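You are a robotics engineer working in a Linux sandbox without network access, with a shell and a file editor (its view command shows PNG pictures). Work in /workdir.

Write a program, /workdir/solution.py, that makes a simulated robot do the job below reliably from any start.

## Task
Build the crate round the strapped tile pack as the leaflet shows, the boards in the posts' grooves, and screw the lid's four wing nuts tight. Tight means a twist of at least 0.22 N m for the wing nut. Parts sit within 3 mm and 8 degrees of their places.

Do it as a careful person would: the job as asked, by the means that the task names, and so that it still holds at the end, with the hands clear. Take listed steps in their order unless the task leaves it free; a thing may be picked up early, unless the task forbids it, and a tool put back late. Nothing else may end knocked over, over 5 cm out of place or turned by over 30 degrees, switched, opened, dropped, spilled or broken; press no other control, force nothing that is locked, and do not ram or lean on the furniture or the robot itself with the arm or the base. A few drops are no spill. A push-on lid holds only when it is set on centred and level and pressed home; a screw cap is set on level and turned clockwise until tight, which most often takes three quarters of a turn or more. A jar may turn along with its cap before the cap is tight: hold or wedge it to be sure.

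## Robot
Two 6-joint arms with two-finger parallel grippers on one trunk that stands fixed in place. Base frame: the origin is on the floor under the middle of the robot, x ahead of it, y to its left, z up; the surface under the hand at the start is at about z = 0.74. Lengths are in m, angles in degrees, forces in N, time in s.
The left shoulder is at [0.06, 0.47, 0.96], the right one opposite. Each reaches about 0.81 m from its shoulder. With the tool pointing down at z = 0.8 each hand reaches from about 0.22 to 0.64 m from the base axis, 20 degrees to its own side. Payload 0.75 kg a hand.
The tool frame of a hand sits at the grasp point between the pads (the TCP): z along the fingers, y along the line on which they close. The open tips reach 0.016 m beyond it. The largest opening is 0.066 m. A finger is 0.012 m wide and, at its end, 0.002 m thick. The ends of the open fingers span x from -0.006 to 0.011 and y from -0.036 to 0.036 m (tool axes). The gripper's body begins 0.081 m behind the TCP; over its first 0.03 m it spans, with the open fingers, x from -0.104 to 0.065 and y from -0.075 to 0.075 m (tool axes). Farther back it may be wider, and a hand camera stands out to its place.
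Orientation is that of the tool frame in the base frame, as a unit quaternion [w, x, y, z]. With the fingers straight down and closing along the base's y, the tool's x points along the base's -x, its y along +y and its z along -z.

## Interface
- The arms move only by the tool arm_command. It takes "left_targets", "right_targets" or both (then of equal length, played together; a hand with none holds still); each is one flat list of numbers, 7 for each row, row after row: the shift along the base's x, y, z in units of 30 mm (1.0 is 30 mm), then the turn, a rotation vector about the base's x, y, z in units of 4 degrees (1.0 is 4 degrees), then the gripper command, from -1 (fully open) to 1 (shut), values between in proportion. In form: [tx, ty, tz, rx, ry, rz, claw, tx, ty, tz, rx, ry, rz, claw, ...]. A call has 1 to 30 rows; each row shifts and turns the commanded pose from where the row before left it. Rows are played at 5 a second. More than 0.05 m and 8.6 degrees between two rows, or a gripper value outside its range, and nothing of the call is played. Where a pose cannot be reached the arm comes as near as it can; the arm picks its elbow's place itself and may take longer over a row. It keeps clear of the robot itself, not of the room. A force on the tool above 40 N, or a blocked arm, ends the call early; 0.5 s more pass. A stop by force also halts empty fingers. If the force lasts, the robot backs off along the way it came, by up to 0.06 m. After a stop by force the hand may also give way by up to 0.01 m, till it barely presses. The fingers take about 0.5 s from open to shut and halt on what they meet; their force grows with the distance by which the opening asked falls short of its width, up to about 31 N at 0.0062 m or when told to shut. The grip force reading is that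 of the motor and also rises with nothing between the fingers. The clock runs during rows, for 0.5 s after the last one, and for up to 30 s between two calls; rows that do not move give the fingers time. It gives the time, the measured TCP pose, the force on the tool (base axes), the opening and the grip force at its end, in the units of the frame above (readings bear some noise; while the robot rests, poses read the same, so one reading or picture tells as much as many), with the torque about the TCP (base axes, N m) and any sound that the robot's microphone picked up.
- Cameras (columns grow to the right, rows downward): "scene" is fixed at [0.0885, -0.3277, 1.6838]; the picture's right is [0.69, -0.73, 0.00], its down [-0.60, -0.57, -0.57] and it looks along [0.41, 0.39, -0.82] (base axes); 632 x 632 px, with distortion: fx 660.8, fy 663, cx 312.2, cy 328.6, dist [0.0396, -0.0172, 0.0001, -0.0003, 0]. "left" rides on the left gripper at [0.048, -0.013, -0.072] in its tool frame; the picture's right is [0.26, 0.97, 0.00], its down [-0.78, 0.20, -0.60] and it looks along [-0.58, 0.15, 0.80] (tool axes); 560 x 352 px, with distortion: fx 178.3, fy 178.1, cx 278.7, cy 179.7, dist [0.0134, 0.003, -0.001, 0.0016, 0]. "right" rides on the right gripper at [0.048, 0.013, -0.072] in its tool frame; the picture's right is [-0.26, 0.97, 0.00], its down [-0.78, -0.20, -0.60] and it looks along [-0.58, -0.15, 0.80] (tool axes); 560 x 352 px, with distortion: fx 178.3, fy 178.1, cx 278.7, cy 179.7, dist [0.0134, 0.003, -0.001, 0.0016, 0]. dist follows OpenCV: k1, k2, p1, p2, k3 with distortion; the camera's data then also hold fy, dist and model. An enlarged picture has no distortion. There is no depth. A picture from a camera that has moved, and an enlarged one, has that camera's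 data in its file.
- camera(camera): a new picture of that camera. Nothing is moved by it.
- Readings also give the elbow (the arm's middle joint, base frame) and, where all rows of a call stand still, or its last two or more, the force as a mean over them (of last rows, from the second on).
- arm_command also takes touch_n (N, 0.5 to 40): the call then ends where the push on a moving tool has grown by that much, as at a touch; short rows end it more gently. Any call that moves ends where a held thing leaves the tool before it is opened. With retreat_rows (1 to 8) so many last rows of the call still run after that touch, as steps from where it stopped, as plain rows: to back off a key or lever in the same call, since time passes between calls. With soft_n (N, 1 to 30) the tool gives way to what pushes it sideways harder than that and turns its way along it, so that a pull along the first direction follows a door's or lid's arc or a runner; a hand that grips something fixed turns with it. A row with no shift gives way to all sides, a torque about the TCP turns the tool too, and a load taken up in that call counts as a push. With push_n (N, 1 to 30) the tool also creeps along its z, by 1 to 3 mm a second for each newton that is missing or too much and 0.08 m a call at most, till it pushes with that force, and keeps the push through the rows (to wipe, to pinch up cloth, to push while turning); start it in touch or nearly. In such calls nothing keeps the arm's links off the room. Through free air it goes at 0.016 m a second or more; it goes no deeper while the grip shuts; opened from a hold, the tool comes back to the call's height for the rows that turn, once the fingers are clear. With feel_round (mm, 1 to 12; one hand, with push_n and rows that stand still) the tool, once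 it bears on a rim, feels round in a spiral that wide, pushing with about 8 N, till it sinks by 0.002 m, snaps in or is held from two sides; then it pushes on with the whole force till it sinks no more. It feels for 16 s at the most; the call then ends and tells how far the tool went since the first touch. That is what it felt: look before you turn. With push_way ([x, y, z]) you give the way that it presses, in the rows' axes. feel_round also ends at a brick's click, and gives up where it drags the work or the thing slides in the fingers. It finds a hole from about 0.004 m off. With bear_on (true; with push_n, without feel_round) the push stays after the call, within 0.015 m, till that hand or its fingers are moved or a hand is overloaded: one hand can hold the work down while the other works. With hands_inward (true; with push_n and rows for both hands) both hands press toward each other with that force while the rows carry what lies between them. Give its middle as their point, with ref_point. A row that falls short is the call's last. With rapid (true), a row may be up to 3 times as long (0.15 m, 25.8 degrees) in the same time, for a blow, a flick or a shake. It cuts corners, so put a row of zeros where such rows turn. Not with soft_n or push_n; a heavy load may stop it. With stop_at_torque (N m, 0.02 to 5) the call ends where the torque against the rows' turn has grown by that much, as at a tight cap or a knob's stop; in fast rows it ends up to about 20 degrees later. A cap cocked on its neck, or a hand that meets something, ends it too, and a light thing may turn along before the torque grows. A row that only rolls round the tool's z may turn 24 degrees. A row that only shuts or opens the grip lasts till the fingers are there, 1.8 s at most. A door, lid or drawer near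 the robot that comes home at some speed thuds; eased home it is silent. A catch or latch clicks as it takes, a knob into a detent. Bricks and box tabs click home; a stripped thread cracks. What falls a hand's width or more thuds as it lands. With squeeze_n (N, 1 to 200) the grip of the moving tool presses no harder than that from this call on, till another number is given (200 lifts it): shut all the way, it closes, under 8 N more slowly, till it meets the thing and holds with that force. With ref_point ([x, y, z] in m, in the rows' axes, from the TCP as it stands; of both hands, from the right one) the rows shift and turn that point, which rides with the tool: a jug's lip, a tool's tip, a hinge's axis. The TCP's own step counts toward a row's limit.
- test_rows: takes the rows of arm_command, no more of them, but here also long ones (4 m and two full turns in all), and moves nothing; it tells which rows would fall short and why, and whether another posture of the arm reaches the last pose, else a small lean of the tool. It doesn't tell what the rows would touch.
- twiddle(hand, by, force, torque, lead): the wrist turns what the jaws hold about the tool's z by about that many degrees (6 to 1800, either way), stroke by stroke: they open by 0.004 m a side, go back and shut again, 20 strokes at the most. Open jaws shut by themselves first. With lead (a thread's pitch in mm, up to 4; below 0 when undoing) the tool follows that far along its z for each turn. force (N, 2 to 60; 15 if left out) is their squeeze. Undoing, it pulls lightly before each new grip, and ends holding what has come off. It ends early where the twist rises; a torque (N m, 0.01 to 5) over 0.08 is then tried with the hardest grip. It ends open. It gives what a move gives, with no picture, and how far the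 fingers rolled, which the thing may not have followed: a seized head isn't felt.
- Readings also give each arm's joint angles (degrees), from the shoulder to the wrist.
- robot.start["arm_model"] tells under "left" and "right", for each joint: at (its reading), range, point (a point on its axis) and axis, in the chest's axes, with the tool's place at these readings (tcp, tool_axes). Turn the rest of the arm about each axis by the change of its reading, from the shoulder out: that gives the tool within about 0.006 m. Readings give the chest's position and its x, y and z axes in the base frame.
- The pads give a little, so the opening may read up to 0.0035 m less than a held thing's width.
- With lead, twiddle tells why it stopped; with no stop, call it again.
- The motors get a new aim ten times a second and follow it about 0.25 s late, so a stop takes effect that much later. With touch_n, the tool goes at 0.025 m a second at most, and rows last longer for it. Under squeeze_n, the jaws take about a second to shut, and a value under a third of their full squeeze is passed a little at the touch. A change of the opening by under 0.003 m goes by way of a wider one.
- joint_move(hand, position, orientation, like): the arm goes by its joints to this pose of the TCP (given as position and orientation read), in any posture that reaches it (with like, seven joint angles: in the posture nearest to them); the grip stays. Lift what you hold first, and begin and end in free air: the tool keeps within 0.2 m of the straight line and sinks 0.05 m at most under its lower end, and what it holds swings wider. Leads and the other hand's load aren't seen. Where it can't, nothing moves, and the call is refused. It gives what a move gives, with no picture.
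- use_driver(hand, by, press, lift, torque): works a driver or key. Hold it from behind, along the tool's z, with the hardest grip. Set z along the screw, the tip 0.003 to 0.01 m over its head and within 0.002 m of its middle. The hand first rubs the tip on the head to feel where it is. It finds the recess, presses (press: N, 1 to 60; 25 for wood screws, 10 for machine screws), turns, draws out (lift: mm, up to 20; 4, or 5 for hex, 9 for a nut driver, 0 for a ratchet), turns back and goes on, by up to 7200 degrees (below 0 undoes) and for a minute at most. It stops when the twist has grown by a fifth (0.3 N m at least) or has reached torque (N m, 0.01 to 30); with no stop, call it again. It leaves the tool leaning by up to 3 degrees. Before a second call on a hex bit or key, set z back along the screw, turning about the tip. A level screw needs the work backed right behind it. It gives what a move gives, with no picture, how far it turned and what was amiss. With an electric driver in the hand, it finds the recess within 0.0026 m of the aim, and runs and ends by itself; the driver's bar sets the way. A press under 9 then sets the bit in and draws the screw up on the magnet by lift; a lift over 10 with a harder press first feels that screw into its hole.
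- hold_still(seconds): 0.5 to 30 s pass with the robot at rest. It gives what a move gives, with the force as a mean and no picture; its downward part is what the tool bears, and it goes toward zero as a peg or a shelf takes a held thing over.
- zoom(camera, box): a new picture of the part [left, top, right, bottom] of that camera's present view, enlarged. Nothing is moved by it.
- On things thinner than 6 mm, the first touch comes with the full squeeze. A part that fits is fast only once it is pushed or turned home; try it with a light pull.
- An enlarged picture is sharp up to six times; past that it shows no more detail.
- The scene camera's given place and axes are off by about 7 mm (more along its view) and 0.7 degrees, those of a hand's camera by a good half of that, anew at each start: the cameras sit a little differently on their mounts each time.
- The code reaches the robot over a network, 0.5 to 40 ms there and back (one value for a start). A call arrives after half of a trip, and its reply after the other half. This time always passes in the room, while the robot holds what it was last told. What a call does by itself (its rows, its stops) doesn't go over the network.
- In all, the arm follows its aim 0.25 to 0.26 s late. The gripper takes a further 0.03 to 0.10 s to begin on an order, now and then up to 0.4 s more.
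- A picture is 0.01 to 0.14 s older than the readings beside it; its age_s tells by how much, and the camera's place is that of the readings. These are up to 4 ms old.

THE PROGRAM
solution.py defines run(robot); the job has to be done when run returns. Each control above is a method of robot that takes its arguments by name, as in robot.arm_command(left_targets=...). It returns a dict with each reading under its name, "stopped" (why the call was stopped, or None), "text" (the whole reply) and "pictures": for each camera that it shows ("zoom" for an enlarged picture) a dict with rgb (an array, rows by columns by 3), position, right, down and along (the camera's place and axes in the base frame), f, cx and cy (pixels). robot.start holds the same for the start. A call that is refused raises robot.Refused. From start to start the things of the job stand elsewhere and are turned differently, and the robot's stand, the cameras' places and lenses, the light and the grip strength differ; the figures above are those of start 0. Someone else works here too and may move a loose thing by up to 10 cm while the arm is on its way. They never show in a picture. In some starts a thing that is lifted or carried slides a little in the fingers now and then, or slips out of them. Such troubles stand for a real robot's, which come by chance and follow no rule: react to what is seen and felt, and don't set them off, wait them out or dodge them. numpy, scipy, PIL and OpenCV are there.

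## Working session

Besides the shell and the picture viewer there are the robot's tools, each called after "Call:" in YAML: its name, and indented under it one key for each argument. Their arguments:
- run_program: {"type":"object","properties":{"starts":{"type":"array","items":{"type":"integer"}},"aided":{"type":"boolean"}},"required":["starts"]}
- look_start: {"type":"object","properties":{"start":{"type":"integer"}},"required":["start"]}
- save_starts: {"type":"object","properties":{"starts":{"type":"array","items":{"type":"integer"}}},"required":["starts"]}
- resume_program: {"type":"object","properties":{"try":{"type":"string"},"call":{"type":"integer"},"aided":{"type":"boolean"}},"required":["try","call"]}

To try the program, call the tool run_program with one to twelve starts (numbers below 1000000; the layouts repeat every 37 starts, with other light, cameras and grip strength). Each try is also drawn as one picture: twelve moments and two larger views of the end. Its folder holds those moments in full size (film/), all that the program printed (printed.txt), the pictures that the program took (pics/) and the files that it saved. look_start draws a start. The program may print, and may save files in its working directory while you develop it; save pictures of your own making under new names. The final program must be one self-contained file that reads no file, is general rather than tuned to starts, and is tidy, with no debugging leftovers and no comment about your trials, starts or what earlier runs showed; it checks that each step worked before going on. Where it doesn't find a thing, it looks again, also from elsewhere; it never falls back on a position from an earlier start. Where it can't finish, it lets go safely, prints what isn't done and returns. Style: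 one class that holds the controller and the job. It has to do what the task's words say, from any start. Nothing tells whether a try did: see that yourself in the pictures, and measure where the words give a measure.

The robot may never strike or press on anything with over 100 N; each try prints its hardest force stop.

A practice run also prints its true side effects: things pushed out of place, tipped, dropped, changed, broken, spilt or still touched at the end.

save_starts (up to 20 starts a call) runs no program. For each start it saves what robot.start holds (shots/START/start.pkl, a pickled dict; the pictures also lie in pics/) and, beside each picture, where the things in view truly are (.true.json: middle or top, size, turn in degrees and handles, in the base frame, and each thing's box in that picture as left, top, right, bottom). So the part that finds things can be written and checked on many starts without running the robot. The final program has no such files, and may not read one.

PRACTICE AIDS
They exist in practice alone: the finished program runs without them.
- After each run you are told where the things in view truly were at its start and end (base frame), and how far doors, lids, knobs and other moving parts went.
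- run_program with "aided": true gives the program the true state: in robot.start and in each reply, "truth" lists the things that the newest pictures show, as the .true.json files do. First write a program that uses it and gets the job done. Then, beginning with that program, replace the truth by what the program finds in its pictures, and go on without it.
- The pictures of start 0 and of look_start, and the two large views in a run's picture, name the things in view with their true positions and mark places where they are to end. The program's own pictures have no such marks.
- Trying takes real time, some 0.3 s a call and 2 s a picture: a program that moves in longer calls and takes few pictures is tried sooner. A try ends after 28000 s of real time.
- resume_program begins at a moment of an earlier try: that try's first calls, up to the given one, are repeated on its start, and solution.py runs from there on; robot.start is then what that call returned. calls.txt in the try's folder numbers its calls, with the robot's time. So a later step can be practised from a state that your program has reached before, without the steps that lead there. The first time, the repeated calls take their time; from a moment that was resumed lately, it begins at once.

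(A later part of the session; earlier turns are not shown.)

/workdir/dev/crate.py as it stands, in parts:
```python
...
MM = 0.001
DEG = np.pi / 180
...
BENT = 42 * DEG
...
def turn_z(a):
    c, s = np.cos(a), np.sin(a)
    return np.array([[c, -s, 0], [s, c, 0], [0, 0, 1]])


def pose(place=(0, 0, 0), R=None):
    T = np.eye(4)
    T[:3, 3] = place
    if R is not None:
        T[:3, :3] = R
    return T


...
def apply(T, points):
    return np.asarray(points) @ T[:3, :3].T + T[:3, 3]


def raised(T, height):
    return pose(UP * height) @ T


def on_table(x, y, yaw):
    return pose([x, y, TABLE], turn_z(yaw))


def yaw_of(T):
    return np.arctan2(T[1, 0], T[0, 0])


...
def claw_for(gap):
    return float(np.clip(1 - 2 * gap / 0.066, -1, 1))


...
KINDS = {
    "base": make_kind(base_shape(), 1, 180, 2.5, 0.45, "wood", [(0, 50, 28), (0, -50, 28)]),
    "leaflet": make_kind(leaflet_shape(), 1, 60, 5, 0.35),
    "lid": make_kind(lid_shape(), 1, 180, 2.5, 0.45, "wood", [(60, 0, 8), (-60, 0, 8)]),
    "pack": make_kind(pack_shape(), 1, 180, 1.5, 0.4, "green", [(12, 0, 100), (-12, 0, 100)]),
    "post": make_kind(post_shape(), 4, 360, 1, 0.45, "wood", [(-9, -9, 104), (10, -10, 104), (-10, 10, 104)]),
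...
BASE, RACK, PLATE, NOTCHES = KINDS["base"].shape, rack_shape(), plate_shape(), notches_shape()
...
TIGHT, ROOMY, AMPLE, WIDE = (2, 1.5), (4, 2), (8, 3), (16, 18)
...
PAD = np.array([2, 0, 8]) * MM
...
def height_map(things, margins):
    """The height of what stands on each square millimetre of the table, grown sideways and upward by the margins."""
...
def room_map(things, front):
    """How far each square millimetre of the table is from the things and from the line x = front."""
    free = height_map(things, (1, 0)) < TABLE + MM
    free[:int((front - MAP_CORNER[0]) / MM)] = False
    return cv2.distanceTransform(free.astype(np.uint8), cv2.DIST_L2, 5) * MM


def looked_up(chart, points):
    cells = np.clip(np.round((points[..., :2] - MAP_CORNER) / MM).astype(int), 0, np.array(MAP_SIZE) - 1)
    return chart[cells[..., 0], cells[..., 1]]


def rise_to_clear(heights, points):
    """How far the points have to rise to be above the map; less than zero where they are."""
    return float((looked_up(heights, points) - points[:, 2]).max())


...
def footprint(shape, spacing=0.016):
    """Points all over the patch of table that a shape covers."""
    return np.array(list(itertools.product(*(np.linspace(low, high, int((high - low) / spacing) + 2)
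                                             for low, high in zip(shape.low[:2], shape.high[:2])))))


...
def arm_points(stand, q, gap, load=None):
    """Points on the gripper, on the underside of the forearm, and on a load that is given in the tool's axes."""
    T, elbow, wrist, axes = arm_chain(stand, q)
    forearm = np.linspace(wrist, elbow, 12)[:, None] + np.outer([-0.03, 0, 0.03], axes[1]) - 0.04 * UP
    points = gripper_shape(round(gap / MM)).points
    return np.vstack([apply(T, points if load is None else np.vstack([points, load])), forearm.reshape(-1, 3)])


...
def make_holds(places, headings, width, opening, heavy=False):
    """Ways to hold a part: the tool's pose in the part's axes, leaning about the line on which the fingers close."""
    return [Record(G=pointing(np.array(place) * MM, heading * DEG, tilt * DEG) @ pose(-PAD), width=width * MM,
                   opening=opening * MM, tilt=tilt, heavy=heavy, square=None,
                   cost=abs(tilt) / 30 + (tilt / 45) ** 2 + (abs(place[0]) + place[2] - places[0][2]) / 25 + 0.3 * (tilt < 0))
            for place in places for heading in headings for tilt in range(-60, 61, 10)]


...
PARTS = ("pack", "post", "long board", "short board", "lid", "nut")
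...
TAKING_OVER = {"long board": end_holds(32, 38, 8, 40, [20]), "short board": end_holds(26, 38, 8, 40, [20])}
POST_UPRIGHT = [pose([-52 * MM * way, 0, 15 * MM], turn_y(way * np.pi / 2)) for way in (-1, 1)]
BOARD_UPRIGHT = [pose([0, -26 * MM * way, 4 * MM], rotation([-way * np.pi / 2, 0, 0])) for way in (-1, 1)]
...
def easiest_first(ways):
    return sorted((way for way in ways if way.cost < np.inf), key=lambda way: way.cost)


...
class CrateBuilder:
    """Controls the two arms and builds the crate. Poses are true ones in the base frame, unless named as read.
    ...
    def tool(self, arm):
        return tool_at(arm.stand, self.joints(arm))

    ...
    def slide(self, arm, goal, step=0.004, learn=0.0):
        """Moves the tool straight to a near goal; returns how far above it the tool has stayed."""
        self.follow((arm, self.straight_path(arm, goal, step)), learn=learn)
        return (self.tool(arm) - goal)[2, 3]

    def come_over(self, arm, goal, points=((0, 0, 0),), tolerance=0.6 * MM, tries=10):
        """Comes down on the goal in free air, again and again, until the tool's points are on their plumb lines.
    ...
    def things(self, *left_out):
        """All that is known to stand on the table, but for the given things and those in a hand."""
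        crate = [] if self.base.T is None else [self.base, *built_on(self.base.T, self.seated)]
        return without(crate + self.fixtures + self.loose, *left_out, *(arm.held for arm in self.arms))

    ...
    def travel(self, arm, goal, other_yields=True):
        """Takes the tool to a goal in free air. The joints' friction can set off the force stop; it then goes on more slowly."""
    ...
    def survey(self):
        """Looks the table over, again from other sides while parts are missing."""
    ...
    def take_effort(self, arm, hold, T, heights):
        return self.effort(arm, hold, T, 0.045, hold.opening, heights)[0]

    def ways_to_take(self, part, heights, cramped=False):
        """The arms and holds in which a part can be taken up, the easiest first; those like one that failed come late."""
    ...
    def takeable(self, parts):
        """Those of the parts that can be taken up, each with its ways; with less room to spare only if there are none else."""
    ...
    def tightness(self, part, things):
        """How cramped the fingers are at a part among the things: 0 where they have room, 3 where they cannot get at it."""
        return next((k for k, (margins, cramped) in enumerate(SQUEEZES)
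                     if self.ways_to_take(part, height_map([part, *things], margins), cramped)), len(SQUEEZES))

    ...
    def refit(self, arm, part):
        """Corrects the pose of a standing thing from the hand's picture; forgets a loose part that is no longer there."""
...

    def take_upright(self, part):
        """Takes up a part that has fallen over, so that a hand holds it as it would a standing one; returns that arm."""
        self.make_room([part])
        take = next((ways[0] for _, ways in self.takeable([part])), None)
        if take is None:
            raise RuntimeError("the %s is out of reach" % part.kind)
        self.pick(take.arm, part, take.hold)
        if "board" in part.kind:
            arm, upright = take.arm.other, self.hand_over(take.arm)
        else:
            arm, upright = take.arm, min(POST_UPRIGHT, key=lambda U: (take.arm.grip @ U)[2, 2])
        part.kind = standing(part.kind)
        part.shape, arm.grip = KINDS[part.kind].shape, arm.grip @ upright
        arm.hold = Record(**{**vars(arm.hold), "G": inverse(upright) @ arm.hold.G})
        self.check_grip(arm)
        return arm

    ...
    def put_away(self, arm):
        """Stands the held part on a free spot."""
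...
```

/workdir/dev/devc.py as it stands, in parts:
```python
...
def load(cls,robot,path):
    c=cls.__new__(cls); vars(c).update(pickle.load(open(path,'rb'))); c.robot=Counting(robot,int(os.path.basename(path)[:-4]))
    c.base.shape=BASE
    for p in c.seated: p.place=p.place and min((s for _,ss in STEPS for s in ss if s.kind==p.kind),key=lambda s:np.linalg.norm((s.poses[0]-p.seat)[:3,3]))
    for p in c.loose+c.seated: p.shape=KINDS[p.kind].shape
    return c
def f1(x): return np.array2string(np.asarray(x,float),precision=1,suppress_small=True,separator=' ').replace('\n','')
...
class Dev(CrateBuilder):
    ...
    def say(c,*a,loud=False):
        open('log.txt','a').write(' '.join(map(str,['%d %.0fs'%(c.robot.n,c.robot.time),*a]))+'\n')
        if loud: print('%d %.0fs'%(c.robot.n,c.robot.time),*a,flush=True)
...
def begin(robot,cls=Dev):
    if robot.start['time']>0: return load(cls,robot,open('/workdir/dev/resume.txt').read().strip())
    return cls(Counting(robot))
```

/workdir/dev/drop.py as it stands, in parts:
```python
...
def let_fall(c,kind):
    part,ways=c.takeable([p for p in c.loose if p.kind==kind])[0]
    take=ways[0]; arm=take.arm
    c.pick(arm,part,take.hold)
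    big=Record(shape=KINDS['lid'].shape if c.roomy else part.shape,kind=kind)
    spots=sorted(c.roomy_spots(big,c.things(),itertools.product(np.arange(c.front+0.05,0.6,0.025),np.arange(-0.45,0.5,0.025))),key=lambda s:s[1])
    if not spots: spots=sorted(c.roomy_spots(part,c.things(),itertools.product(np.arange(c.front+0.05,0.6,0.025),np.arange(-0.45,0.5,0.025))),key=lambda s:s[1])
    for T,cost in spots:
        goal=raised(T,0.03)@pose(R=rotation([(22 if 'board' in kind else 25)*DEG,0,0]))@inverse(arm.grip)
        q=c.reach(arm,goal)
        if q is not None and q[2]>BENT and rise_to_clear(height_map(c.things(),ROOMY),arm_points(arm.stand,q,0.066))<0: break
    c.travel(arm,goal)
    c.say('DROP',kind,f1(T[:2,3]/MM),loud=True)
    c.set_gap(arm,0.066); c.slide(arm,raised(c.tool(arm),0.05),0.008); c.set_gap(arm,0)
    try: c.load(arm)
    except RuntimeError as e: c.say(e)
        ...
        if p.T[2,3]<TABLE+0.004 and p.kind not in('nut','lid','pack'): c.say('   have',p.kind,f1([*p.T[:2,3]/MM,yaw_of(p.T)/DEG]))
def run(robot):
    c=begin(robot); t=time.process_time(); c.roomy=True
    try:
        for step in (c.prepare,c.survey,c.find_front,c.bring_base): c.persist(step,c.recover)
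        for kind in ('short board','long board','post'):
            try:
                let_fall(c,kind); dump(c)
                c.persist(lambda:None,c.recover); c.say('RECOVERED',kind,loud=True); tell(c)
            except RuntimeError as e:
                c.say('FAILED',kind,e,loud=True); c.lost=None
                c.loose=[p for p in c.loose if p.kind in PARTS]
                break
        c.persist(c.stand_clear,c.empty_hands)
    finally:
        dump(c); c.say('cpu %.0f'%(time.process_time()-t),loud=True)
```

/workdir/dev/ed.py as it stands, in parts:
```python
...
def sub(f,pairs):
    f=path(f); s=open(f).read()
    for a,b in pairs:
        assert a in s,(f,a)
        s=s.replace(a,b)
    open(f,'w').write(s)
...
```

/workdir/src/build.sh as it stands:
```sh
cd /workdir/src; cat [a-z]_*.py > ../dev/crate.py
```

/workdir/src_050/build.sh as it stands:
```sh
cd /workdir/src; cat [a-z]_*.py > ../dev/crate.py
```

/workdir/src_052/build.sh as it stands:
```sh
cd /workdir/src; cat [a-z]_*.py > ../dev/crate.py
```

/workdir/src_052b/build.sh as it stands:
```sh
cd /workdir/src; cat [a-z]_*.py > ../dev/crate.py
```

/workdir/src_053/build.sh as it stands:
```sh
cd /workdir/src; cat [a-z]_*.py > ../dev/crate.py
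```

```bash
cd /workdir/runs; sed -n '/DROP/,$p' 054_start5/log.txt | grep -v "  over" | cut -c1-170 | head -60; echo; sed -n '/DROP/,$p' 054_start2/log.txt | grep -v "  over" | cut -c1-170 | head -50; ls 054_start5/dbg | tail -20
```

```text
293 388s DROP short board [565. -75.]
296 392s the short board has slipped out of the fingers
300 398s stock short board [ 707.7 -172.5   87.1] wide 0.29/0.00 close 0.22/0.00 n 0.58
301 398s stock lying short board [542.  -74.7 -91.2] wide 0.58/0.44 close 0.49/0.38 n 0.62
303 403s refit lying short board [-0.1 -0.4  0.9][ 0.   0.4 -0.3] 0.52/0.45/232
306 407s refit lying short board [ 0.3  0.1 -0.4][-0.1  0.2  0.1] 0.53/0.43/232
307 408s grasp [-0.  -1.   1.1]
308 410s shut 50.8
310 411s grip right [0.4 0.1 1.1][-0.   0.1  0.1] 0.55/0.42/238
314 422s grip right [-0.2  0.  -0.1][0. 0. 0.] 0.63/0.56/237
316 425s meet [ 0.1  0.8 -0.5][ 0.2 -0.2  0.1] 0.57/0.00/155
321 433s shut 6.8
324 437s grip left [0.7 0.2 3.7][0.  1.8 0.2] 0.58/0.00/105
326 444s grip left [ 1.4  0.  -0.3][ 0.1 -0.1  0.1] 0.48/0.00/108
335 456s refit short board [-3.5 -8.2  0.7][-9.   0.1  0.4] 0.51/0.00/225
335 456s RECOVERED short board
335 456s    have post [430.9 174.  -61. ]
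335 456s    have post [ 395.9  227.9 -179.5]
335 456s    have post [410.1 388.9 -70.1]
335 456s    have post [ 465.8  299.7 -119.4]
335 456s    have short board [564.5  52.6 -59.4]
339 467s refit long board [0.8 0.  1.4][ 0.1 -0.1  0. ] 0.48/0.31/260
342 470s refit long board [ 0.4  0.3 -0.5][ 0. -0.  0.] 0.48/0.00/249
343 472s grasp [0.4 0.2 0.3]
344 473s shut 6.9
346 475s grip left [-0.3  0.3  0.4][ 0.1  0.6 -0. ] 0.53/0.00/96
349 485s DROP long board [ 540. -100.]
352 490s the long board has slipped out of the fingers
358 502s stock lying long board [470.1 -26.  -87.5] wide 0.63/0.51 close 0.47/0.41 n 0.50
358 502s TROUBLE the lying long board is out of reach ['recover', 'take_upright']
358 502s TROUBLE the lying long board is out of reach ['recover', 'take_upright']
358 502s TROUBLE the lying long board is out of reach ['recover', 'take_upright']
358 502s TROUBLE the lying long board is out of reach ['recover', 'take_upright']
358 502s TROUBLE the lying long board is out of reach ['recover', 'take_upright']
358 502s FAILED long board the lying long board is out of reach
359 508s cpu 51

210 274s DROP short board [ 553. -450.]
213 278s the short board has slipped out of the fingers
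217 285s stock short board [ 512.  -282.5    3.3] wide 0.36/0.00 close 0.28/0.00 n 0.46
218 285s stock short board [ 568.8 -403.5  -42.9] wide 0.23/0.00 close 0.14/0.00 n 0.58
219 285s stock lying short board [ 556.8 -415.5  -42.9] wide 0.63/0.48 close 0.46/0.44 n 0.57
221 291s refit lying short board [-2.1 -1.  -0.5][ 0.  -0.3 -0.2] 0.51/0.00/175
224 294s refit lying short board [-0.2 -0.1 -0. ][ 0.1 -0.4  0. ] 0.52/0.00/168
225 296s grasp [-0.2  0.3  2.8]
226 297s shut 50.6
228 299s grip right [1.5 0.2 1.2][-0.  -0.5 -0.1] 0.58/0.00/148
231 309s grip right [ 0.   0.1 -0.4][-0.   0.6 -0.2] 0.75/0.00/148
233 312s meet [ 1.5 -1.7 -0.5][ 0.1  0.3 -0.2] 0.64/0.11/252
237 318s shut 6.7
240 323s grip left [0.1 0.  0.7][-0.1 -0.   0. ] 0.56/0.00/107
242 327s grip left [-0.3  0.   0. ][-0.1  0.2  0. ] 0.53/0.00/107
249 336s refit short board [ 0.1 -0.   0.7][-0.1  0.1 -0.3] 0.46/0.26/288
249 336s RECOVERED short board
249 336s    have post [ 426.4  454.8 -100. ]
249 336s    have post [ 399.6  275.5 -116.4]
249 336s    have post [303.6 274.9  90.5]
249 336s    have post [ 327.3  375.4 -120.3]
249 336s    have short board [555.3  48.9 149.7]
252 342s refit long board [-0.7  0.5  0. ][-0.2  0.1 -0.1] 0.49/0.00/245
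255 346s refit long board [ 0.4 -0.1  0.3][-0.2  0.1  0. ] 0.51/0.00/241
256 348s grasp [ 0.9 -1.3  1.8]
257 348s shut 6.9
259 350s grip left [ 0.1 -0.2 -1.9][-0.2 -0.3 -0.1] 0.49/0.00/94
263 366s DROP long board [ 503. -400.]
264 367s stopped stopped in row 1 (left hand): the force on the tool passed its limit at 40 N (the readings are from after the stop); the commanded pose is now the measur
266 370s the long board has slipped out of the fingers
275 388s stock long board [238.1  83.2  75.9] wide 0.38/0.00 close 0.26/0.00 n 0.46
276 388s stock lying long board [249.3 114.2  75.7] wide 0.60/0.00 close 0.38/0.00 n 0.27
279 390s stock long board [236.5  89.1  75.8] wide 0.37/0.00 close 0.26/0.00 n 0.50
280 390s stock lying long board [248.3 111.8  75.9] wide 0.59/0.00 close 0.39/0.00 n 0.27
283 392s stock long board [225.4  90.7  75.8] wide 0.28/0.09 close 0.39/0.00 n 0.57
284 392s stock long board [366.1 -65.9  70.7] wide 0.29/0.00 close 0.26/0.00 n 0.50
287 394s stock long board [368.5 -67.6  70.8] wide 0.30/0.00 close 0.27/0.01 n 0.50
288 394s stock long board [224.9  93.   75.8] wide 0.29/0.08 close 0.38/0.00 n 0.56
289 394s stock lying long board [389.9 -63.2  71. ] wide 0.25/0.00 close 0.14/0.00 n 0.37
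292 397s stock long board [236.9  66.3  68.9] wide 0.24/0.21 close 0.18/0.14 n 0.46
293 397s stock lying long board [238.7  90.2  75.7] wide 0.71/0.00 close 0.56/0.00 n 0.21
296 398s stock long board [249.2  90.5  75.8] wide 0.34/0.00 close 0.33/0.00 n 0.46
297 398s stock lying long board [239.1  90.1  75.8] wide 0.71/0.00 close 0.57/0.00 n 0.21
302 404s stock long board [319.7 169.6 -14.3] wide 0.34/0.00 close 0.23/0.00 n 0.42
305 406s stock long board [324.7 151.4 -14.3] wide 0.28/0.02 close 0.45/0.00 n 0.51
310 411s stock lying long board [385.7 -66.4  71.2] wide 0.27/0.00 close 0.12/0.00 n 0.40
313 413s stock long board [539.9 243.6  86.7] wide 0.35/0.00 close 0.43/0.00 n 0.36
318 418s stock lying long board [657.2 780.9  43.9] wide 0.29/0.00 close 0.25/0.00 n 0.63
321 420s stock long board [475.1 734.4  -0.3] wide 0.27/0.00 close 0.25/0.00 n 0.63
322 420s stock lying long board [573.9 772.6  37.5] wide 0.32/0.00 close 0.26/0.00 n 0.63
0262_refit.jpg
0265_refit.jpg
0268_refit.jpg
0271_refit.jpg
0279_refit.jpg
0280_refit.jpg
0283_refit.jpg
0286_refit.jpg
0290_grip.jpg
0303_refit.jpg
0306_refit.jpg
0310_grip.jpg
0314_grip.jpg
0316_meet.jpg
0324_grip.jpg
0326_grip.jpg
0335_refit.jpg
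0339_refit.jpg
0342_refit.jpg
0346_grip.jpg
```

View /workdir/runs/054_start2/film.png

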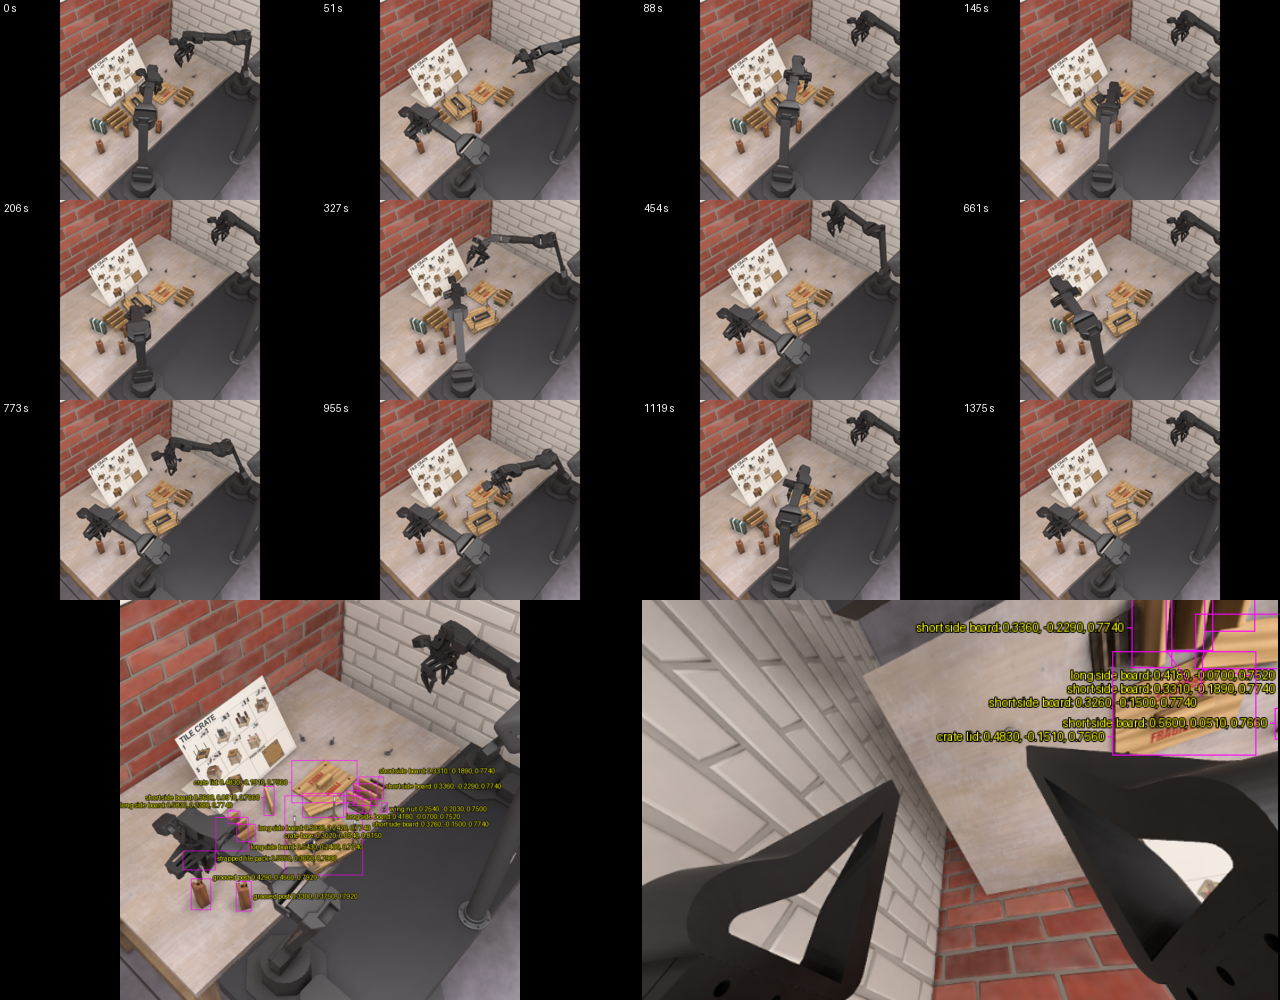

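```bash
cd /workdir; sed -n 1,94p src/d_room.py; grep -n "def pointing" -A8 src/a_geometry.py; grep -n "^PAD\|^SQUEEZES\|^ROOMY\|^AMPLE\|^TIGHT\|^WIDE" src/*.py; cat dev/dry2.py | head -70
```

```text
# ---------------------------------------------------------------- room to move, holds and seats

MAP_CORNER, MAP_SIZE = np.array([0.0, -0.9]), (1100, 1800)
TIGHT, ROOMY, AMPLE, WIDE = (2, 1.5), (4, 2), (8, 3), (16, 18)
SQUEEZES = ((ROOMY, False), (TIGHT, False), (TIGHT, True))
SURVEY_PLACES = ((0.52, 0.32), (0.32, 0.32), (0.32, 0.2), (0.32, 0.06), (0.48, 0.08), (0.62, 0.14), (0.72, 0.28), (0.68, 0.58),
                 (0.56, 0.6), (0.44, 0.48), (0.36, 0.62), (0.24, 0.4))
HAND_BALLS = np.array([(0, -30, -20), (0, 30, -20), (0, -50, -85), (0, 50, -85), (40, 0, -85), (-85, 0, -118),
                       (-10, 0, -130), (-10, 0, -190)]) * MM
PAD = np.array([2, 0, 8]) * MM
RELEASE = 7 * MM
STROKE_END = 145 * DEG
TWIST = 0.32
SPANNER, WING_LAG = 21.5 * MM, 49 * DEG
QUICK_STROKES = 9
CAMERA_DOUBT = spread_of(2, 2, 0.4, 0.4)
NUT_SPREAD = spread_of(1, 3, 0.5, 12)


def height_map(things, margins):
    """The height of what stands on each square millimetre of the table, grown sideways and upward by the margins."""
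    heights, pieces = np.full(MAP_SIZE, TABLE, np.float32), []
    for thing in things:
        pieces += [(apply(thing.T, box_corners(box[:3], box[3:])), margins[0]) for box in thing.shape.solids]
        pieces += [(apply(thing.T, [(x, y, z1)] * 2), margins[0] + r / MM) for x, y, _, z1, r in thing.shape.rods]
    for corners, margin in sorted(pieces, key=lambda piece: piece[0][:, 2].max()):
        hull = cv2.convexHull(np.round((corners[:, :2] - MAP_CORNER) / MM).astype(np.int32)[:, ::-1].copy())
        cv2.fillConvexPoly(heights, hull, float(corners[:, 2].max()))
        cv2.polylines(heights, [hull], True, float(corners[:, 2].max()), int(2 * margin))
    return heights + margins[1] * MM


def room_map(things, front):
    """How far each square millimetre of the table is from the things and from the line x = front."""
    free = height_map(things, (1, 0)) < TABLE + MM
    free[:int((front - MAP_CORNER[0]) / MM)] = False
    return cv2.distanceTransform(free.astype(np.uint8), cv2.DIST_L2, 5) * MM


def looked_up(chart, points):
    cells = np.clip(np.round((points[..., :2] - MAP_CORNER) / MM).astype(int), 0, np.array(MAP_SIZE) - 1)
    return chart[cells[..., 0], cells[..., 1]]


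def rise_to_clear(heights, points):
    """How far the points have to rise to be above the map; less than zero where they are."""
    return float((looked_up(heights, points) - points[:, 2]).max())


def spread_on_table(places, points):
    """Where points lie that ride on things at the given places (x, y, yaw)."""
    x, y, yaw = np.moveaxis(places, -1, 0)[..., None]
    c, s = np.cos(yaw), np.sin(yaw)
    return np.stack([x + c * points[:, 0] - s * points[:, 1], y + s * points[:, 0] + c * points[:, 1]], axis=-1)


def footprint(shape, spacing=0.016):
    """Points all over the patch of table that a shape covers."""
    return np.array(list(itertools.product(*(np.linspace(low, high, int((high - low) / spacing) + 2)
                                             for low, high in zip(shape.low[:2], shape.high[:2])))))


def cheapest_paths(tolls, start):
    """Costs from the start to all cells of a grid with a toll for each cell, and the cell before each on the way."""
    cells, links = np.arange(tolls.size).reshape(tolls.shape), []
    for step in list(itertools.product((-1, 0, 1), repeat=tolls.ndim))[:3 ** tolls.ndim // 2]:
        a, b = (cells[tuple(slice(max(way * d, 0), n + min(way * d, 0)) for d, n in zip(step, tolls.shape))].ravel() for way in (1, -1))
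        costs = (tolls.flat[a] + tolls.flat[b]) / 2 * np.linalg.norm(step)
        links.append(np.array([costs, a, b])[:, costs < np.inf])
    costs, a, b = np.hstack(links)
    graph = coo_matrix((costs, (a.astype(int), b.astype(int))), (tolls.size,) * 2)
    return csgraph.dijkstra(graph, directed=False, indices=start, return_predecessors=True)


def without(things, *left_out):
    return [thing for thing in things if not any(thing is other for other in left_out)]


def built_on(T, parts):
    """Seated parts as things, for a base that has the pose T."""
    return [Record(shape=part.shape, T=T @ part.seat, spread=spread_of(2, 1, 0.5, 2)) for part in parts]


def arm_points(stand, q, gap, load=None):
    """Points on the gripper, on the underside of the forearm, and on a load that is given in the tool's axes."""
    T, elbow, wrist, axes = arm_chain(stand, q)
    forearm = np.linspace(wrist, elbow, 12)[:, None] + np.outer([-0.03, 0, 0.03], axes[1]) - 0.04 * UP
    points = gripper_shape(round(gap / MM)).points
    return np.vstack([apply(T, points if load is None else np.vstack([points, load])), forearm.reshape(-1, 3)])


def arm_balls(stand, q):
104:def pointing(place, heading, tilt):
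105-    """Tool pose whose fingers point down, leaning by tilt toward the heading."""
106-    return pose(place, turn_z(heading) @ turn_y(np.pi - tilt))
107-
108-
109-def arm_chain(stand, q):
110-    """Tool pose, elbow, wrist and the six joint axes of the arm whose shoulder has the pose stand."""
111-    waist = stand[:3, :3] @ turn_z(q[0])
112-    elbow = stand[:3, 3] + (waist @ turn_y(q[1] + ARM_BEND))[:, 2] * UPPER_ARM
src/d_room.py:6:TIGHT, ROOMY, AMPLE, WIDE = (2, 1.5), (4, 2), (8, 3), (16, 18)
src/d_room.py:7:SQUEEZES = ((ROOMY, False), (TIGHT, False), (TIGHT, True))
src/d_room.py:12:PAD = np.array([2, 0, 8]) * MM
"""dry runs with set-down noise and one thing moved by someone else: python3 dry2.py seeds..."""
from dry import *
import dry
class Dry2(Dry):
    def set_down(c,arm,T):
        part=arm.held; super().set_down(arm,T)
        part.T=part.T@pose(np.r_[c.rng.normal(0,2,2),0]*MM,turn_z(c.rng.normal(0,3)*DEG))
    def grasp(c,arm,part,hold):
        if part is c.victim:
            c.victim=None; room=room_map(c.things(part),c.front); near=lambda T:min(np.hypot(*(T[:2,3]-s[:2])) for s in SHOULDER.values())
            for _ in range(200):
                T=pose(c.rng.uniform(0.03,0.1)*turn_z(c.rng.uniform(0,7))[0])@part.T@pose(R=turn_z(c.rng.uniform(-0.4,0.4)))
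                if looked_up(room,spread_on_table(np.array([*T[:2,3],yaw_of(T)]),footprint(part.shape))).min()>0.015 and near(T)<max(0.66,near(part.T)) and T[1,3]>-0.57:
                    part.T=T; c.out.append('MOVED:'+part.kind); c.lose(part,'moved')
        return super().grasp(arm,part,hold)
    def search(c): c.loose.append(c.lost); c.lost=None
def one(s):
    rng=np.random.default_rng(s); c=make(s%37); c.__class__=Dry2; c.out=[]; c.minq=99; c.minroom=1; c.rng=rng
    for k,r in (('lid',0.13),('post',0.05),('short board',0.07),('nut',0.05)):
      while c.missing(k):
        T=on_table(rng.uniform(c.front+0.04,0.66),rng.uniform(-0.52,-0.02),rng.uniform(0,6))
        if np.hypot(*(T[:2,3]-SHOULDER['right'][:2]))<0.68 and looked_up(room_map(c.things(),c.front),T[:3,3])>r: c.loose.append(Record(kind=k,shape=KINDS[k].shape,T=T))
    for p in c.loose+[c.base]: p.T=p.T@pose(np.r_[rng.normal(0,1,2),0]*MM)
    c.front+=rng.uniform(-0.03,0.015)
    kind=rng.choice(['nut','nut','lid','lid','pack','post']); c.victim=rng.choice([p for p in c.loose if p.kind==kind])
    t=time.time(); c.build(); tr=[o for o in c.out if 'TROUBLE' in o and 'moved' not in o]
    short='%d(%d) n%d minq %.0f room %.0f %.0fs relays %d'%(s,s%37,len(c.seated),c.minq,c.minroom/MM,time.time()-t,sum(o[:2]=='r:' for o in c.out))
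    if len(c.seated)<18: pickle.dump({k:v for k,v in vars(c).items() if k!='robot'},open('/tmp/fail%d.pkl'%s,'wb'))
    return short+(' '+' '.join(o for o in c.out if 'moved' not in o)[-260:] if tr or os.environ.get('V') else '')
if __name__=='__main__':
    import multiprocessing as mp
    with mp.Pool(2) as p:
        for o in p.imap(one,map(int,sys.argv[1:])): print(o,flush=True)
```

```bash
cd /workdir/dev; python3 - <<'E'
from ed import *
sub('d_room',[('POST_UPRIGHT =','FINGERTIPS_ON = make_holds([(0, 0, 8)], (90, 270), 0, 30)\nPOST_UPRIGHT =')])
sub('g_handle',[('''    def take_upright(self, part):''','''    def drag_plan(self, part):
        """A near spot where the fingers get beside a lying part, and an arm and a hold whose fingertips can drag it there."""
        others, ground = self.things(part), np.pad(footprint(part.shape, 0.004), ((0, 0), (0, 1)))
        room, heights = room_map(others, self.front), height_map(others, TIGHT)
        for distance, heading in itertools.product((0.025, 0.045, 0.07), np.arange(12) * np.pi / 6):
            path = [pose(step * turn_z(heading)[:, 0]) @ part.T for step in np.linspace(0, distance, 6)]
            rooms = [looked_up(room, apply(T, ground)).min() for T in path]
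            moved = Record(kind=part.kind, shape=part.shape, T=path[-1])
            if min(rooms[1:]) > min(rooms[0], 3 * MM) and self.ways_to_take(moved, height_map([moved, *others], AMPLE)):
                tops = [raised(T, part.shape.high[2]) for T in path]
                ways = easiest_first(Record(arm=arm, hold=hold, T=moved.T, cost=max(self.take_effort(arm, hold, T, heights) for T in tops))
                                     for arm, hold in itertools.product(self.arms, FINGERTIPS_ON))
                if ways:
                    return ways[0]
        raise RuntimeError("the %s is out of reach" % part.kind)

    def drag(self, part, plan):
        """Sets the fingertips on a lying part and slides it along the table."""
        arm, G = plan.arm, raised(plan.hold.G, part.shape.high[2])
        arm.claw = claw_for(plan.hold.opening)
        self.travel(arm, raised(part.T @ G, 0.03))
        self.come_over(arm, raised(part.T @ G, 0.008), [PAD], 2 * MM)
        for T in (part.T, plan.T):
            self.slide(arm, raised(T @ G, -0.005), 0.004)
        part.T = plan.T
        self.slide(arm, raised(self.tool(arm), 0.04), 0.008)
        self.refit(arm, part)

    def take_upright(self, part):'''),
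('''        take = next((ways[0] for _, ways in self.takeable([part])), None)
        if take is None:
            raise RuntimeError("the %s is out of reach" % part.kind)
''','''        if not self.takeable([part]):
            self.drag(part, self.drag_plan(part))
        take = self.takeable([part])[0][1][0]
''')])
E
sh /workdir/src/build.sh
cat > /tmp/t_drag.py <<'E'
import sys; sys.path.insert(0,'/workdir/dev')
from devc import *
import glob
f=sorted(glob.glob('/workdir/runs/054_start5/ck/*.pkl'),key=lambda s:int(os.path.basename(s)[:-4]))[-1]
c=CrateBuilder.__new__(CrateBuilder); 
import __main__
class U(pickle.Unpickler):
    def find_class(s,m,n): return Record if n=='Record' else super().find_class(m,n)
vars(c).update(U(open(f,'rb')).load()); c.base.shape=BASE
print(f,[p.kind for p in c.loose], c.lost)
a=c.arms[0]
p=Record(kind='lying long board',shape=KINDS['lying long board'].shape,T=on_table(0.4701,-0.026,-87.5*DEG)); c.loose.append(p)
print(c.takeable([p]))
t=time.time(); w=c.drag_plan(p); print(w.arm.hand,w.hold.tilt,w.T[:2,3],w.cost,time.time()-t)
E
python3 /tmp/t_drag.py
```

```text
/workdir/runs/054_start5/ck/359.pkl ['post', 'long board', 'post', 'post', 'post', 'nut', 'long board', 'long board', 'pack', 'lid', 'short board', 'short board', 'short board', 'nut', 'nut', 'nut', 'short board'] None
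[]Traceback (most recent call last):
  File "/tmp/t_drag.py", line 14, in <module>
    t=time.time(); w=c.drag_plan(p); print(w.arm.hand,w.hold.tilt,w.T[:2,3],w.cost,time.time()-t)
                     ~~~~~~~~~~~^^^
  File "/workdir/dev/crate.py", line 1727, in drag_plan
    raise RuntimeError("the %s is out of reach" % part.kind)
RuntimeError: the lying long board is out of reach
```

```bash
cd /workdir/dev; cat >> /tmp/t_drag.py <<'E'
E
sed -i '$d' /tmp/t_drag.py; cat >> /tmp/t_drag.py <<'E'
part=p
others, ground = c.things(part), np.pad(footprint(part.shape, 0.004), ((0, 0), (0, 1)))
room, heights = room_map(others, c.front), height_map(others, TIGHT)
for o in others: print(getattr(o,'kind','-'),f1([*o.T[:2,3]/MM,yaw_of(o.T)/DEG]),end='; ')
print()
for distance, heading in itertools.product((0.025, 0.045, 0.07), np.arange(12) * np.pi / 6):
    path = [pose(step * turn_z(heading)[:, 0]) @ part.T for step in np.linspace(0, distance, 6)]
    rooms = [looked_up(room, apply(T, ground)).min() for T in path]
    moved = Record(kind=part.kind, shape=part.shape, T=path[-1])
    if min(rooms[1:]) > min(rooms[0], 3 * MM):
        tops = [raised(T, part.shape.high[2]) for T in path]
        ways = easiest_first(Record(arm=arm, hold=hold, T=moved.T, cost=max(c.take_effort(arm, hold, T, heights) for T in tops)) for arm, hold in itertools.product(c.arms, FINGERTIPS_ON))
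        print(distance,round(heading/DEG),f1(np.array(rooms)/MM),len(c.ways_to_take(moved, height_map([moved, *others], AMPLE))),len(c.ways_to_take(moved, height_map([moved, *others], ROOMY))),len(ways))
E
python3 /tmp/t_drag.py
```

```text
/workdir/runs/054_start5/ck/359.pkl ['post', 'long board', 'post', 'post', 'post', 'nut', 'long board', 'long board', 'pack', 'lid', 'short board', 'short board', 'short board', 'nut', 'nut', 'nut', 'short board'] None
[]
base [359.3  -1.1  91.6]; - [0. 0. 0.]; - [743.1 -73.1  -3. ]; - [643.1 247.4  91. ]; - [563.3 245.8 -89. ]; - [682.9 247.9 -88.8]; - [603.2 246.4 -88.9]; - [ 357.8 -204.3   -0.2]; - [ 357.3 -323.7   -0.2]; - [ 357.7 -244.1   -0.2]; - [ 357.6 -277.8   -0.2]; post [430.9 174.  -61. ]; long board [642.8 247.5  91. ]; post [ 395.9  227.9 -179.5]; post [410.1 388.9 -70.1]; post [ 465.8  299.7 -119.4]; nut [ 467.  -448.8  -28.6]; long board [682.8 247.7 -88.8]; long board [602.9 246.3 -88.9]; pack [668.7 380.3  17.5]; lid [ 601.7 -296.8    2.2]; short board [ 357.3 -323.9   -0.2]; short board [ 357.7 -244.1   -0.2]; short board [ 357.5 -284.    -0.2]; nut [ 359.2 -421.   -62.4]; nut [ 770.  -406.9   20.2]; nut [ 539.8  475.  -148.5]; short board [564.5  52.6 -59.4]; 
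0.025 0 [ 1.  6. 11. 16. 21. 26.] 0 0 0
0.025 30 [ 1.   6.  10.  14.2 19.  23. ] 0 0 0
0.025 60 [ 1.   4.   6.6  9.  12.  14.8] 0 0 0
0.025 300 [ 1.   4.   6.   9.  11.  13.2] 0 0 0
0.025 330 [ 1.  6. 10. 14. 19. 23.] 0 0 1
0.045 0 [ 1.  10.  19.  28.  30.6 23. ] 0 2 0
0.045 30 [ 1.   9.  17.  25.  25.6 16.4] 0 2 0
0.045 60 [ 1.   6.  11.  16.  20.  22.6] 0 0 0
0.045 90 [1. 2. 2. 2. 2. 2.] 0 0 0
0.045 300 [ 1.   6.  10.  14.  18.6 23. ] 0 3 0
0.045 330 [ 1.   9.  17.  25.  32.  39.2] 0 4 0
0.07 0 [ 1.  15.  29.  25.4 13.6  2. ] 0 0 0
0.07 60 [ 1.   9.  16.  23.  16.2  8.2] 0 0 0
0.07 90 [1.  2.  2.  2.  3.  3.2] 0 0 0
0.07 300 [ 1.  8. 15. 21. 28. 35.] 0 6 0
0.07 330 [ 1.  13.  25.  37.  33.6 27. ] 0 4 0
```

```bash
cd /workdir/dev; python3 - <<'E'
from ed import *
sub('d_room',[('FINGERTIPS_ON = make_holds([(0, 0, 8)], (90, 270), 0, 30)','FINGERTIPS_ON = make_holds([(0, 0, 8), (-25, 0, 8), (25, 0, 8)], range(0, 360, 45), 0, 16)')])
sub('g_handle',[('if min(rooms[1:]) > min(rooms[0], 3 * MM) and self.ways_to_take(moved, height_map([moved, *others], AMPLE)):','if min(rooms[1:]) > min(rooms[0], 3 * MM) and self.tightness(moved, others) == 0:')])
E
sh /workdir/src/build.sh; sed -i '/^part=p/,$d' /tmp/t_drag.py; echo "t=time.time(); w=c.drag_plan(p); print(w.arm.hand,w.hold.tilt,w.T[:2,3],w.cost,time.time()-t)" >> /tmp/t_drag.py; python3 /tmp/t_drag.py | tail -1
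python3 - <<'E'
s=open('/workdir/dev/drop.py').read()
s=s.replace("if q is not None and q[2]>BENT and rise_to_clear(height_map(c.things(),ROOMY),arm_points(arm.stand,q,0.066))<0: break","if q is not None and q[2]>BENT and rise_to_clear(height_map(c.things(),ROOMY),arm_points(arm.stand,q,0.066))<0: break\n    else:\n        c.put_away(arm); c.say('NO SPOT',loud=True); return")
s=s.replace("""    if not spots: spots=sorted(""","""    spots=spots[:200]+sorted(""")
s=s.replace("for kind in ('short board','long board','post'):","for kind in ('post','long board','post','short board'):")
s=s.replace("def run(robot):\n    c=begin(robot)","class Quick(Dev):\n    def survey(c):\n        c.surveys=getattr(c,'surveys',0)+1\n        if c.surveys>2: raise RuntimeError('no more surveys')\n        super().survey()\ndef run(robot):\n    c=begin(robot,Quick)")
s=s.replace("""                c.loose=[p for p in c.loose if p.kind in PARTS]
                break""","""                c.loose=[p for p in c.loose if p.kind in PARTS]
                KINDS[kind].number-=1; KINDS['lying '+kind].number-=1""")
open('/workdir/dev/drop.py','w').write(s)
E
python3 mk.py drop.py
```

```text
right 40 [ 0.52 -0.03] 3.714053275821177 0.47440552711486816
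```

Call:
run_program:
  starts: [5,9,12]

```text
start 5: the program ran to its end; ended at 703 s after 492 calls; force stops 1, the hardest at 40 N; side effects: none; picture: runs/055_start5/film.png
truly, at the start (base frame, m): crate base middle [0.542, -0.078, 0.815], turned 87.0 degrees; strapped tile pack middle [0.66, 0.384, 0.79], turned 18.0 degrees; grooved post middle [0.401, 0.39, 0.792], turned -70.0 degrees; grooved post middle [0.388, 0.229, 0.792], turned -179.0 degrees; grooved post middle [0.415, 0.027, 0.792], turned -157.0 degrees; grooved post middle [0.423, 0.176, 0.792], turned -61.0 degrees; long side board middle [0.555, 0.248, 0.774], turned -88.0 degrees; long side board middle [0.595, 0.249, 0.774], turned -88.0 degrees; long side board middle [0.635, 0.251, 0.774], turned -88.0 degrees; long side board middle [0.675, 0.252, 0.774], turned -88.0 degrees; short side board middle [0.353, -0.322, 0.774], turned 0.0 degrees; short side board middle [0.353, -0.282, 0.774], turned 0.0 degrees; short side board middle [0.353, -0.242, 0.774], turned 0.0 degrees; short side board middle [0.353, -0.202, 0.774], turned 0.0 degrees; crate lid middle [0.597, -0.293, 0.756], turned -178.0 degrees; wing nut middle [0.405, -0.035, 0.75], turned 52.0 degrees
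truly, at the end (base frame, m): crate base middle [0.354, 0.0, 0.815], turned 91.0 degrees; strapped tile pack middle [0.66, 0.384, 0.79], turned 18.0 degrees; grooved post middle [0.401, 0.39, 0.792], turned -70.0 degrees; grooved post middle [0.457, 0.302, 0.792], turned -119.0 degrees; grooved post middle [0.355, 0.476, 0.792], turned -90.0 degrees; long side board middle [0.559, -0.071, 0.766], turned 61.0 degrees; long side board middle [0.593, 0.25, 0.774], turned -88.0 degrees; long side board middle [0.633, 0.251, 0.774], turned -88.0 degrees; long side board middle [0.673, 0.252, 0.774], turned -88.0 degrees; short side board middle [0.353, -0.322, 0.774], turned 0.0 degrees; short side board middle [0.353, -0.282, 0.774], turned 0.0 degrees; short side board middle [0.353, -0.242, 0.774], turned 0.0 degrees; short side board middle [0.48, 0.005, 0.744], turned -84.0 degrees; crate lid middle [0.597, -0.293, 0.756], turned -178.0 degrees; wing nut middle [0.612, -0.444, 0.75], turned 179.0 degrees; wing nut middle [0.765, -0.402, 0.75], turned -159.0 degrees
288 369s DROP post [590.  25.]
316 409s TROUBLE the post is not where it was ['recover', 'put_away', 'set_down', 'refit', 'lose']
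A step is broken off, because the post is not where it was.
321 414s RECOVERED post
333 439s DROP long board [540. 475.]
372 495s RECOVERED long board
383 522s DROP post [540. 475.]
412 564s RECOVERED post
426 593s DROP short board [490.   0.]
444 622s TROUBLE the lying short board is not where it was ['recover', 'take_upright', 'drag', 'refit', 'lose']
A step is broken off, because the lying short board is not where it was.
455 640s TROUBLE the lying short board is not where it was ['recover', 'take_upright', 'drag', 'refit', 'lose']
A step is broken off, because the lying short board is not where it was.
466 657s TROUBLE the lying short board is not where it was ['recover', 'take_upright', 'drag', 'refit', 'lose']
A step is broken off, because the lying short board is not where it was.
478 676s TROUBLE the lying short board is not where it was ['recover', 'take_upright', 'drag', 'refit', 'lose']
A step is broken off, because the lying short board is not where it was.
490 694s TROUBLE the lying short board is not where it was ['recover', 'take_upright', 'drag', 'refit', 'lose']
A step is broken off, because the lying short board is not where it was.
490 694s FAILED short board the lying short board is not where it was
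492 703s cpu 59

start 9: the program ran to its end; ended at 804 s after 519 calls; force stops 0; side effects: none; picture: runs/055_start9/film.png
truly, at the start (base frame, m): crate base middle [0.471, 0.02, 0.815], turned 170.0 degrees; strapped tile pack middle [0.513, 0.382, 0.79], turned 5.0 degrees; grooved post middle [0.261, 0.045, 0.792], turned 46.0 degrees; grooved post middle [0.343, 0.346, 0.792], turned 138.0 degrees; grooved post middle [0.66, 0.288, 0.792], turned -168.0 degrees; grooved post middle [0.327, 0.159, 0.792], turned 84.0 degrees; long side board middle [0.404, 0.226, 0.774], turned -84.0 degrees; long side board middle [0.444, 0.23, 0.774], turned -84.0 degrees; long side board middle [0.483, 0.234, 0.774], turned -84.0 degrees; long side board middle [0.523, 0.238, 0.774], turned -84.0 degrees; short side board middle [0.304, -0.257, 0.774], turned -1.0 degrees; short side board middle [0.305, -0.217, 0.774], turned -1.0 degrees; short side board middle [0.306, -0.177, 0.774], turned -1.0 degrees; short side board middle [0.307, -0.137, 0.774], turned -1.0 degrees; crate lid middle [0.579, -0.359, 0.756], turned 175.0 degrees; wing nut middle [0.323, -0.475, 0.75], turned 88.0 degrees
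truly, at the end (base frame, m): crate base middle [0.321, 0.002, 0.815], turned 178.0 degrees; strapped tile pack middle [0.306, 0.303, 0.79], turned -90.0 degrees; grooved post middle [0.284, -0.324, 0.792], turned 90.0 degrees; grooved post middle [0.382, 0.476, 0.792], turned -91.0 degrees; grooved post middle [0.66, 0.288, 0.792], turned -168.0 degrees; grooved post middle [0.376, 0.359, 0.792], turned 119.0 degrees; long side board middle [0.402, 0.226, 0.774], turned -84.0 degrees; long side board middle [0.442, 0.23, 0.774], turned -84.0 degrees; long side board middle [0.482, 0.235, 0.774], turned -84.0 degrees; long side board middle [0.534, -0.022, 0.766], turned -150.0 degrees; short side board middle [0.304, -0.258, 0.774], turned -2.0 degrees; short side board middle [0.284, -0.424, 0.766], turned -90.0 degrees; short side board middle [0.433, -0.372, 0.766], turned -91.0 degrees; short side board middle [0.557, 0.102, 0.766], turned 0.0 degrees; crate lid middle [0.579, -0.359, 0.756], turned 175.0 degrees; wing nut middle [0.323, -0.475, 0.75], turned 88.0 degrees
194 262s DROP post [386. 475.]
236 336s TROUBLE the lying post has slid in the fingers ['recover', 'take_upright', 'pick', 'insist_on_grip']
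A step is broken off, because the lying post has slid in the fingers.
268 394s TROUBLE the post is not where it was ['recover', 'put_away', 'set_down', 'refit', 'lose']
A step is broken off, because the post is not where it was.
275 399s RECOVERED post
287 421s DROP long board [586. 475.]
330 498s RECOVERED long board
340 517s DROP post [586. 475.]
365 557s TROUBLE the post is not where it was ['recover', 'put_away', 'set_down', 'refit', 'lose']
A step is broken off, because the post is not where it was.
372 563s RECOVERED post
385 587s DROP short board [ 411. -175.]
514 788s RECOVERED short board
519 804s cpu 49

start 12: the program ran to its end; ended at 591 s after 369 calls; force stops 0; side effects: none; picture: runs/055_start12/film.png
truly, at the start (base frame, m): crate base middle [0.37, 0.119, 0.815], turned 148.0 degrees; strapped tile pack middle [0.406, 0.474, 0.79], turned -30.0 degrees; grooved post middle [0.279, 0.336, 0.792], turned 93.0 degrees; grooved post middle [0.662, 0.362, 0.792], turned 84.0 degrees; grooved post middle [0.546, 0.12, 0.792], turned -59.0 degrees; grooved post middle [0.277, 0.543, 0.792], turned -81.0 degrees; long side board middle [0.356, 0.323, 0.774], turned -85.0 degrees; long side board middle [0.395, 0.326, 0.774], turned -85.0 degrees; long side board middle [0.435, 0.329, 0.774], turned -85.0 degrees; long side board middle [0.475, 0.333, 0.774], turned -85.0 degrees; short side board middle [0.303, -0.234, 0.774], turned 0.0 degrees; short side board middle [0.302, -0.194, 0.774], turned 0.0 degrees; short side board middle [0.302, -0.154, 0.774], turned 0.0 degrees; short side board middle [0.302, -0.114, 0.774], turned 0.0 degrees; crate lid middle [0.471, -0.162, 0.756], turned -93.0 degrees; wing nut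 middle [0.29, -0.411, 0.75], turned -14.0 degrees
truly, at the end (base frame, m): 
149 192s DROP post [589. 475.]
176 239s TROUBLE the post is not where it was ['recover', 'put_away', 'set_down', 'refit', 'lose']
A step is broken off, because the post is not where it was.
181 244s RECOVERED post
192 264s DROP long board [589. 475.]
209 291s TROUBLE the hands cannot meet at the lying long board ['recover', 'take_upright', 'hand_over', 'meeting_plan']
A step is broken off, because the hands cannot meet at the lying long board.
234 344s TROUBLE the lying long board has slipped out of the fingers ['recover', 'take_upright', 'hand_over', 'check_grip', 'load', 'lose']
A step is broken off, because the lying long board has slipped out of the fingers.
271 409s RECOVERED long board
283 436s DROP post [589. 475.]
309 481s TROUBLE the post is not where it was ['recover', 'put_away', 'set_down', 'refit', 'lose']
A step is broken off, because the post is not where it was.
314 487s RECOVERED post
329 520s DROP short board [ 589. -450.]
365 579s RECOVERED short board
369 592s cpu 40
```

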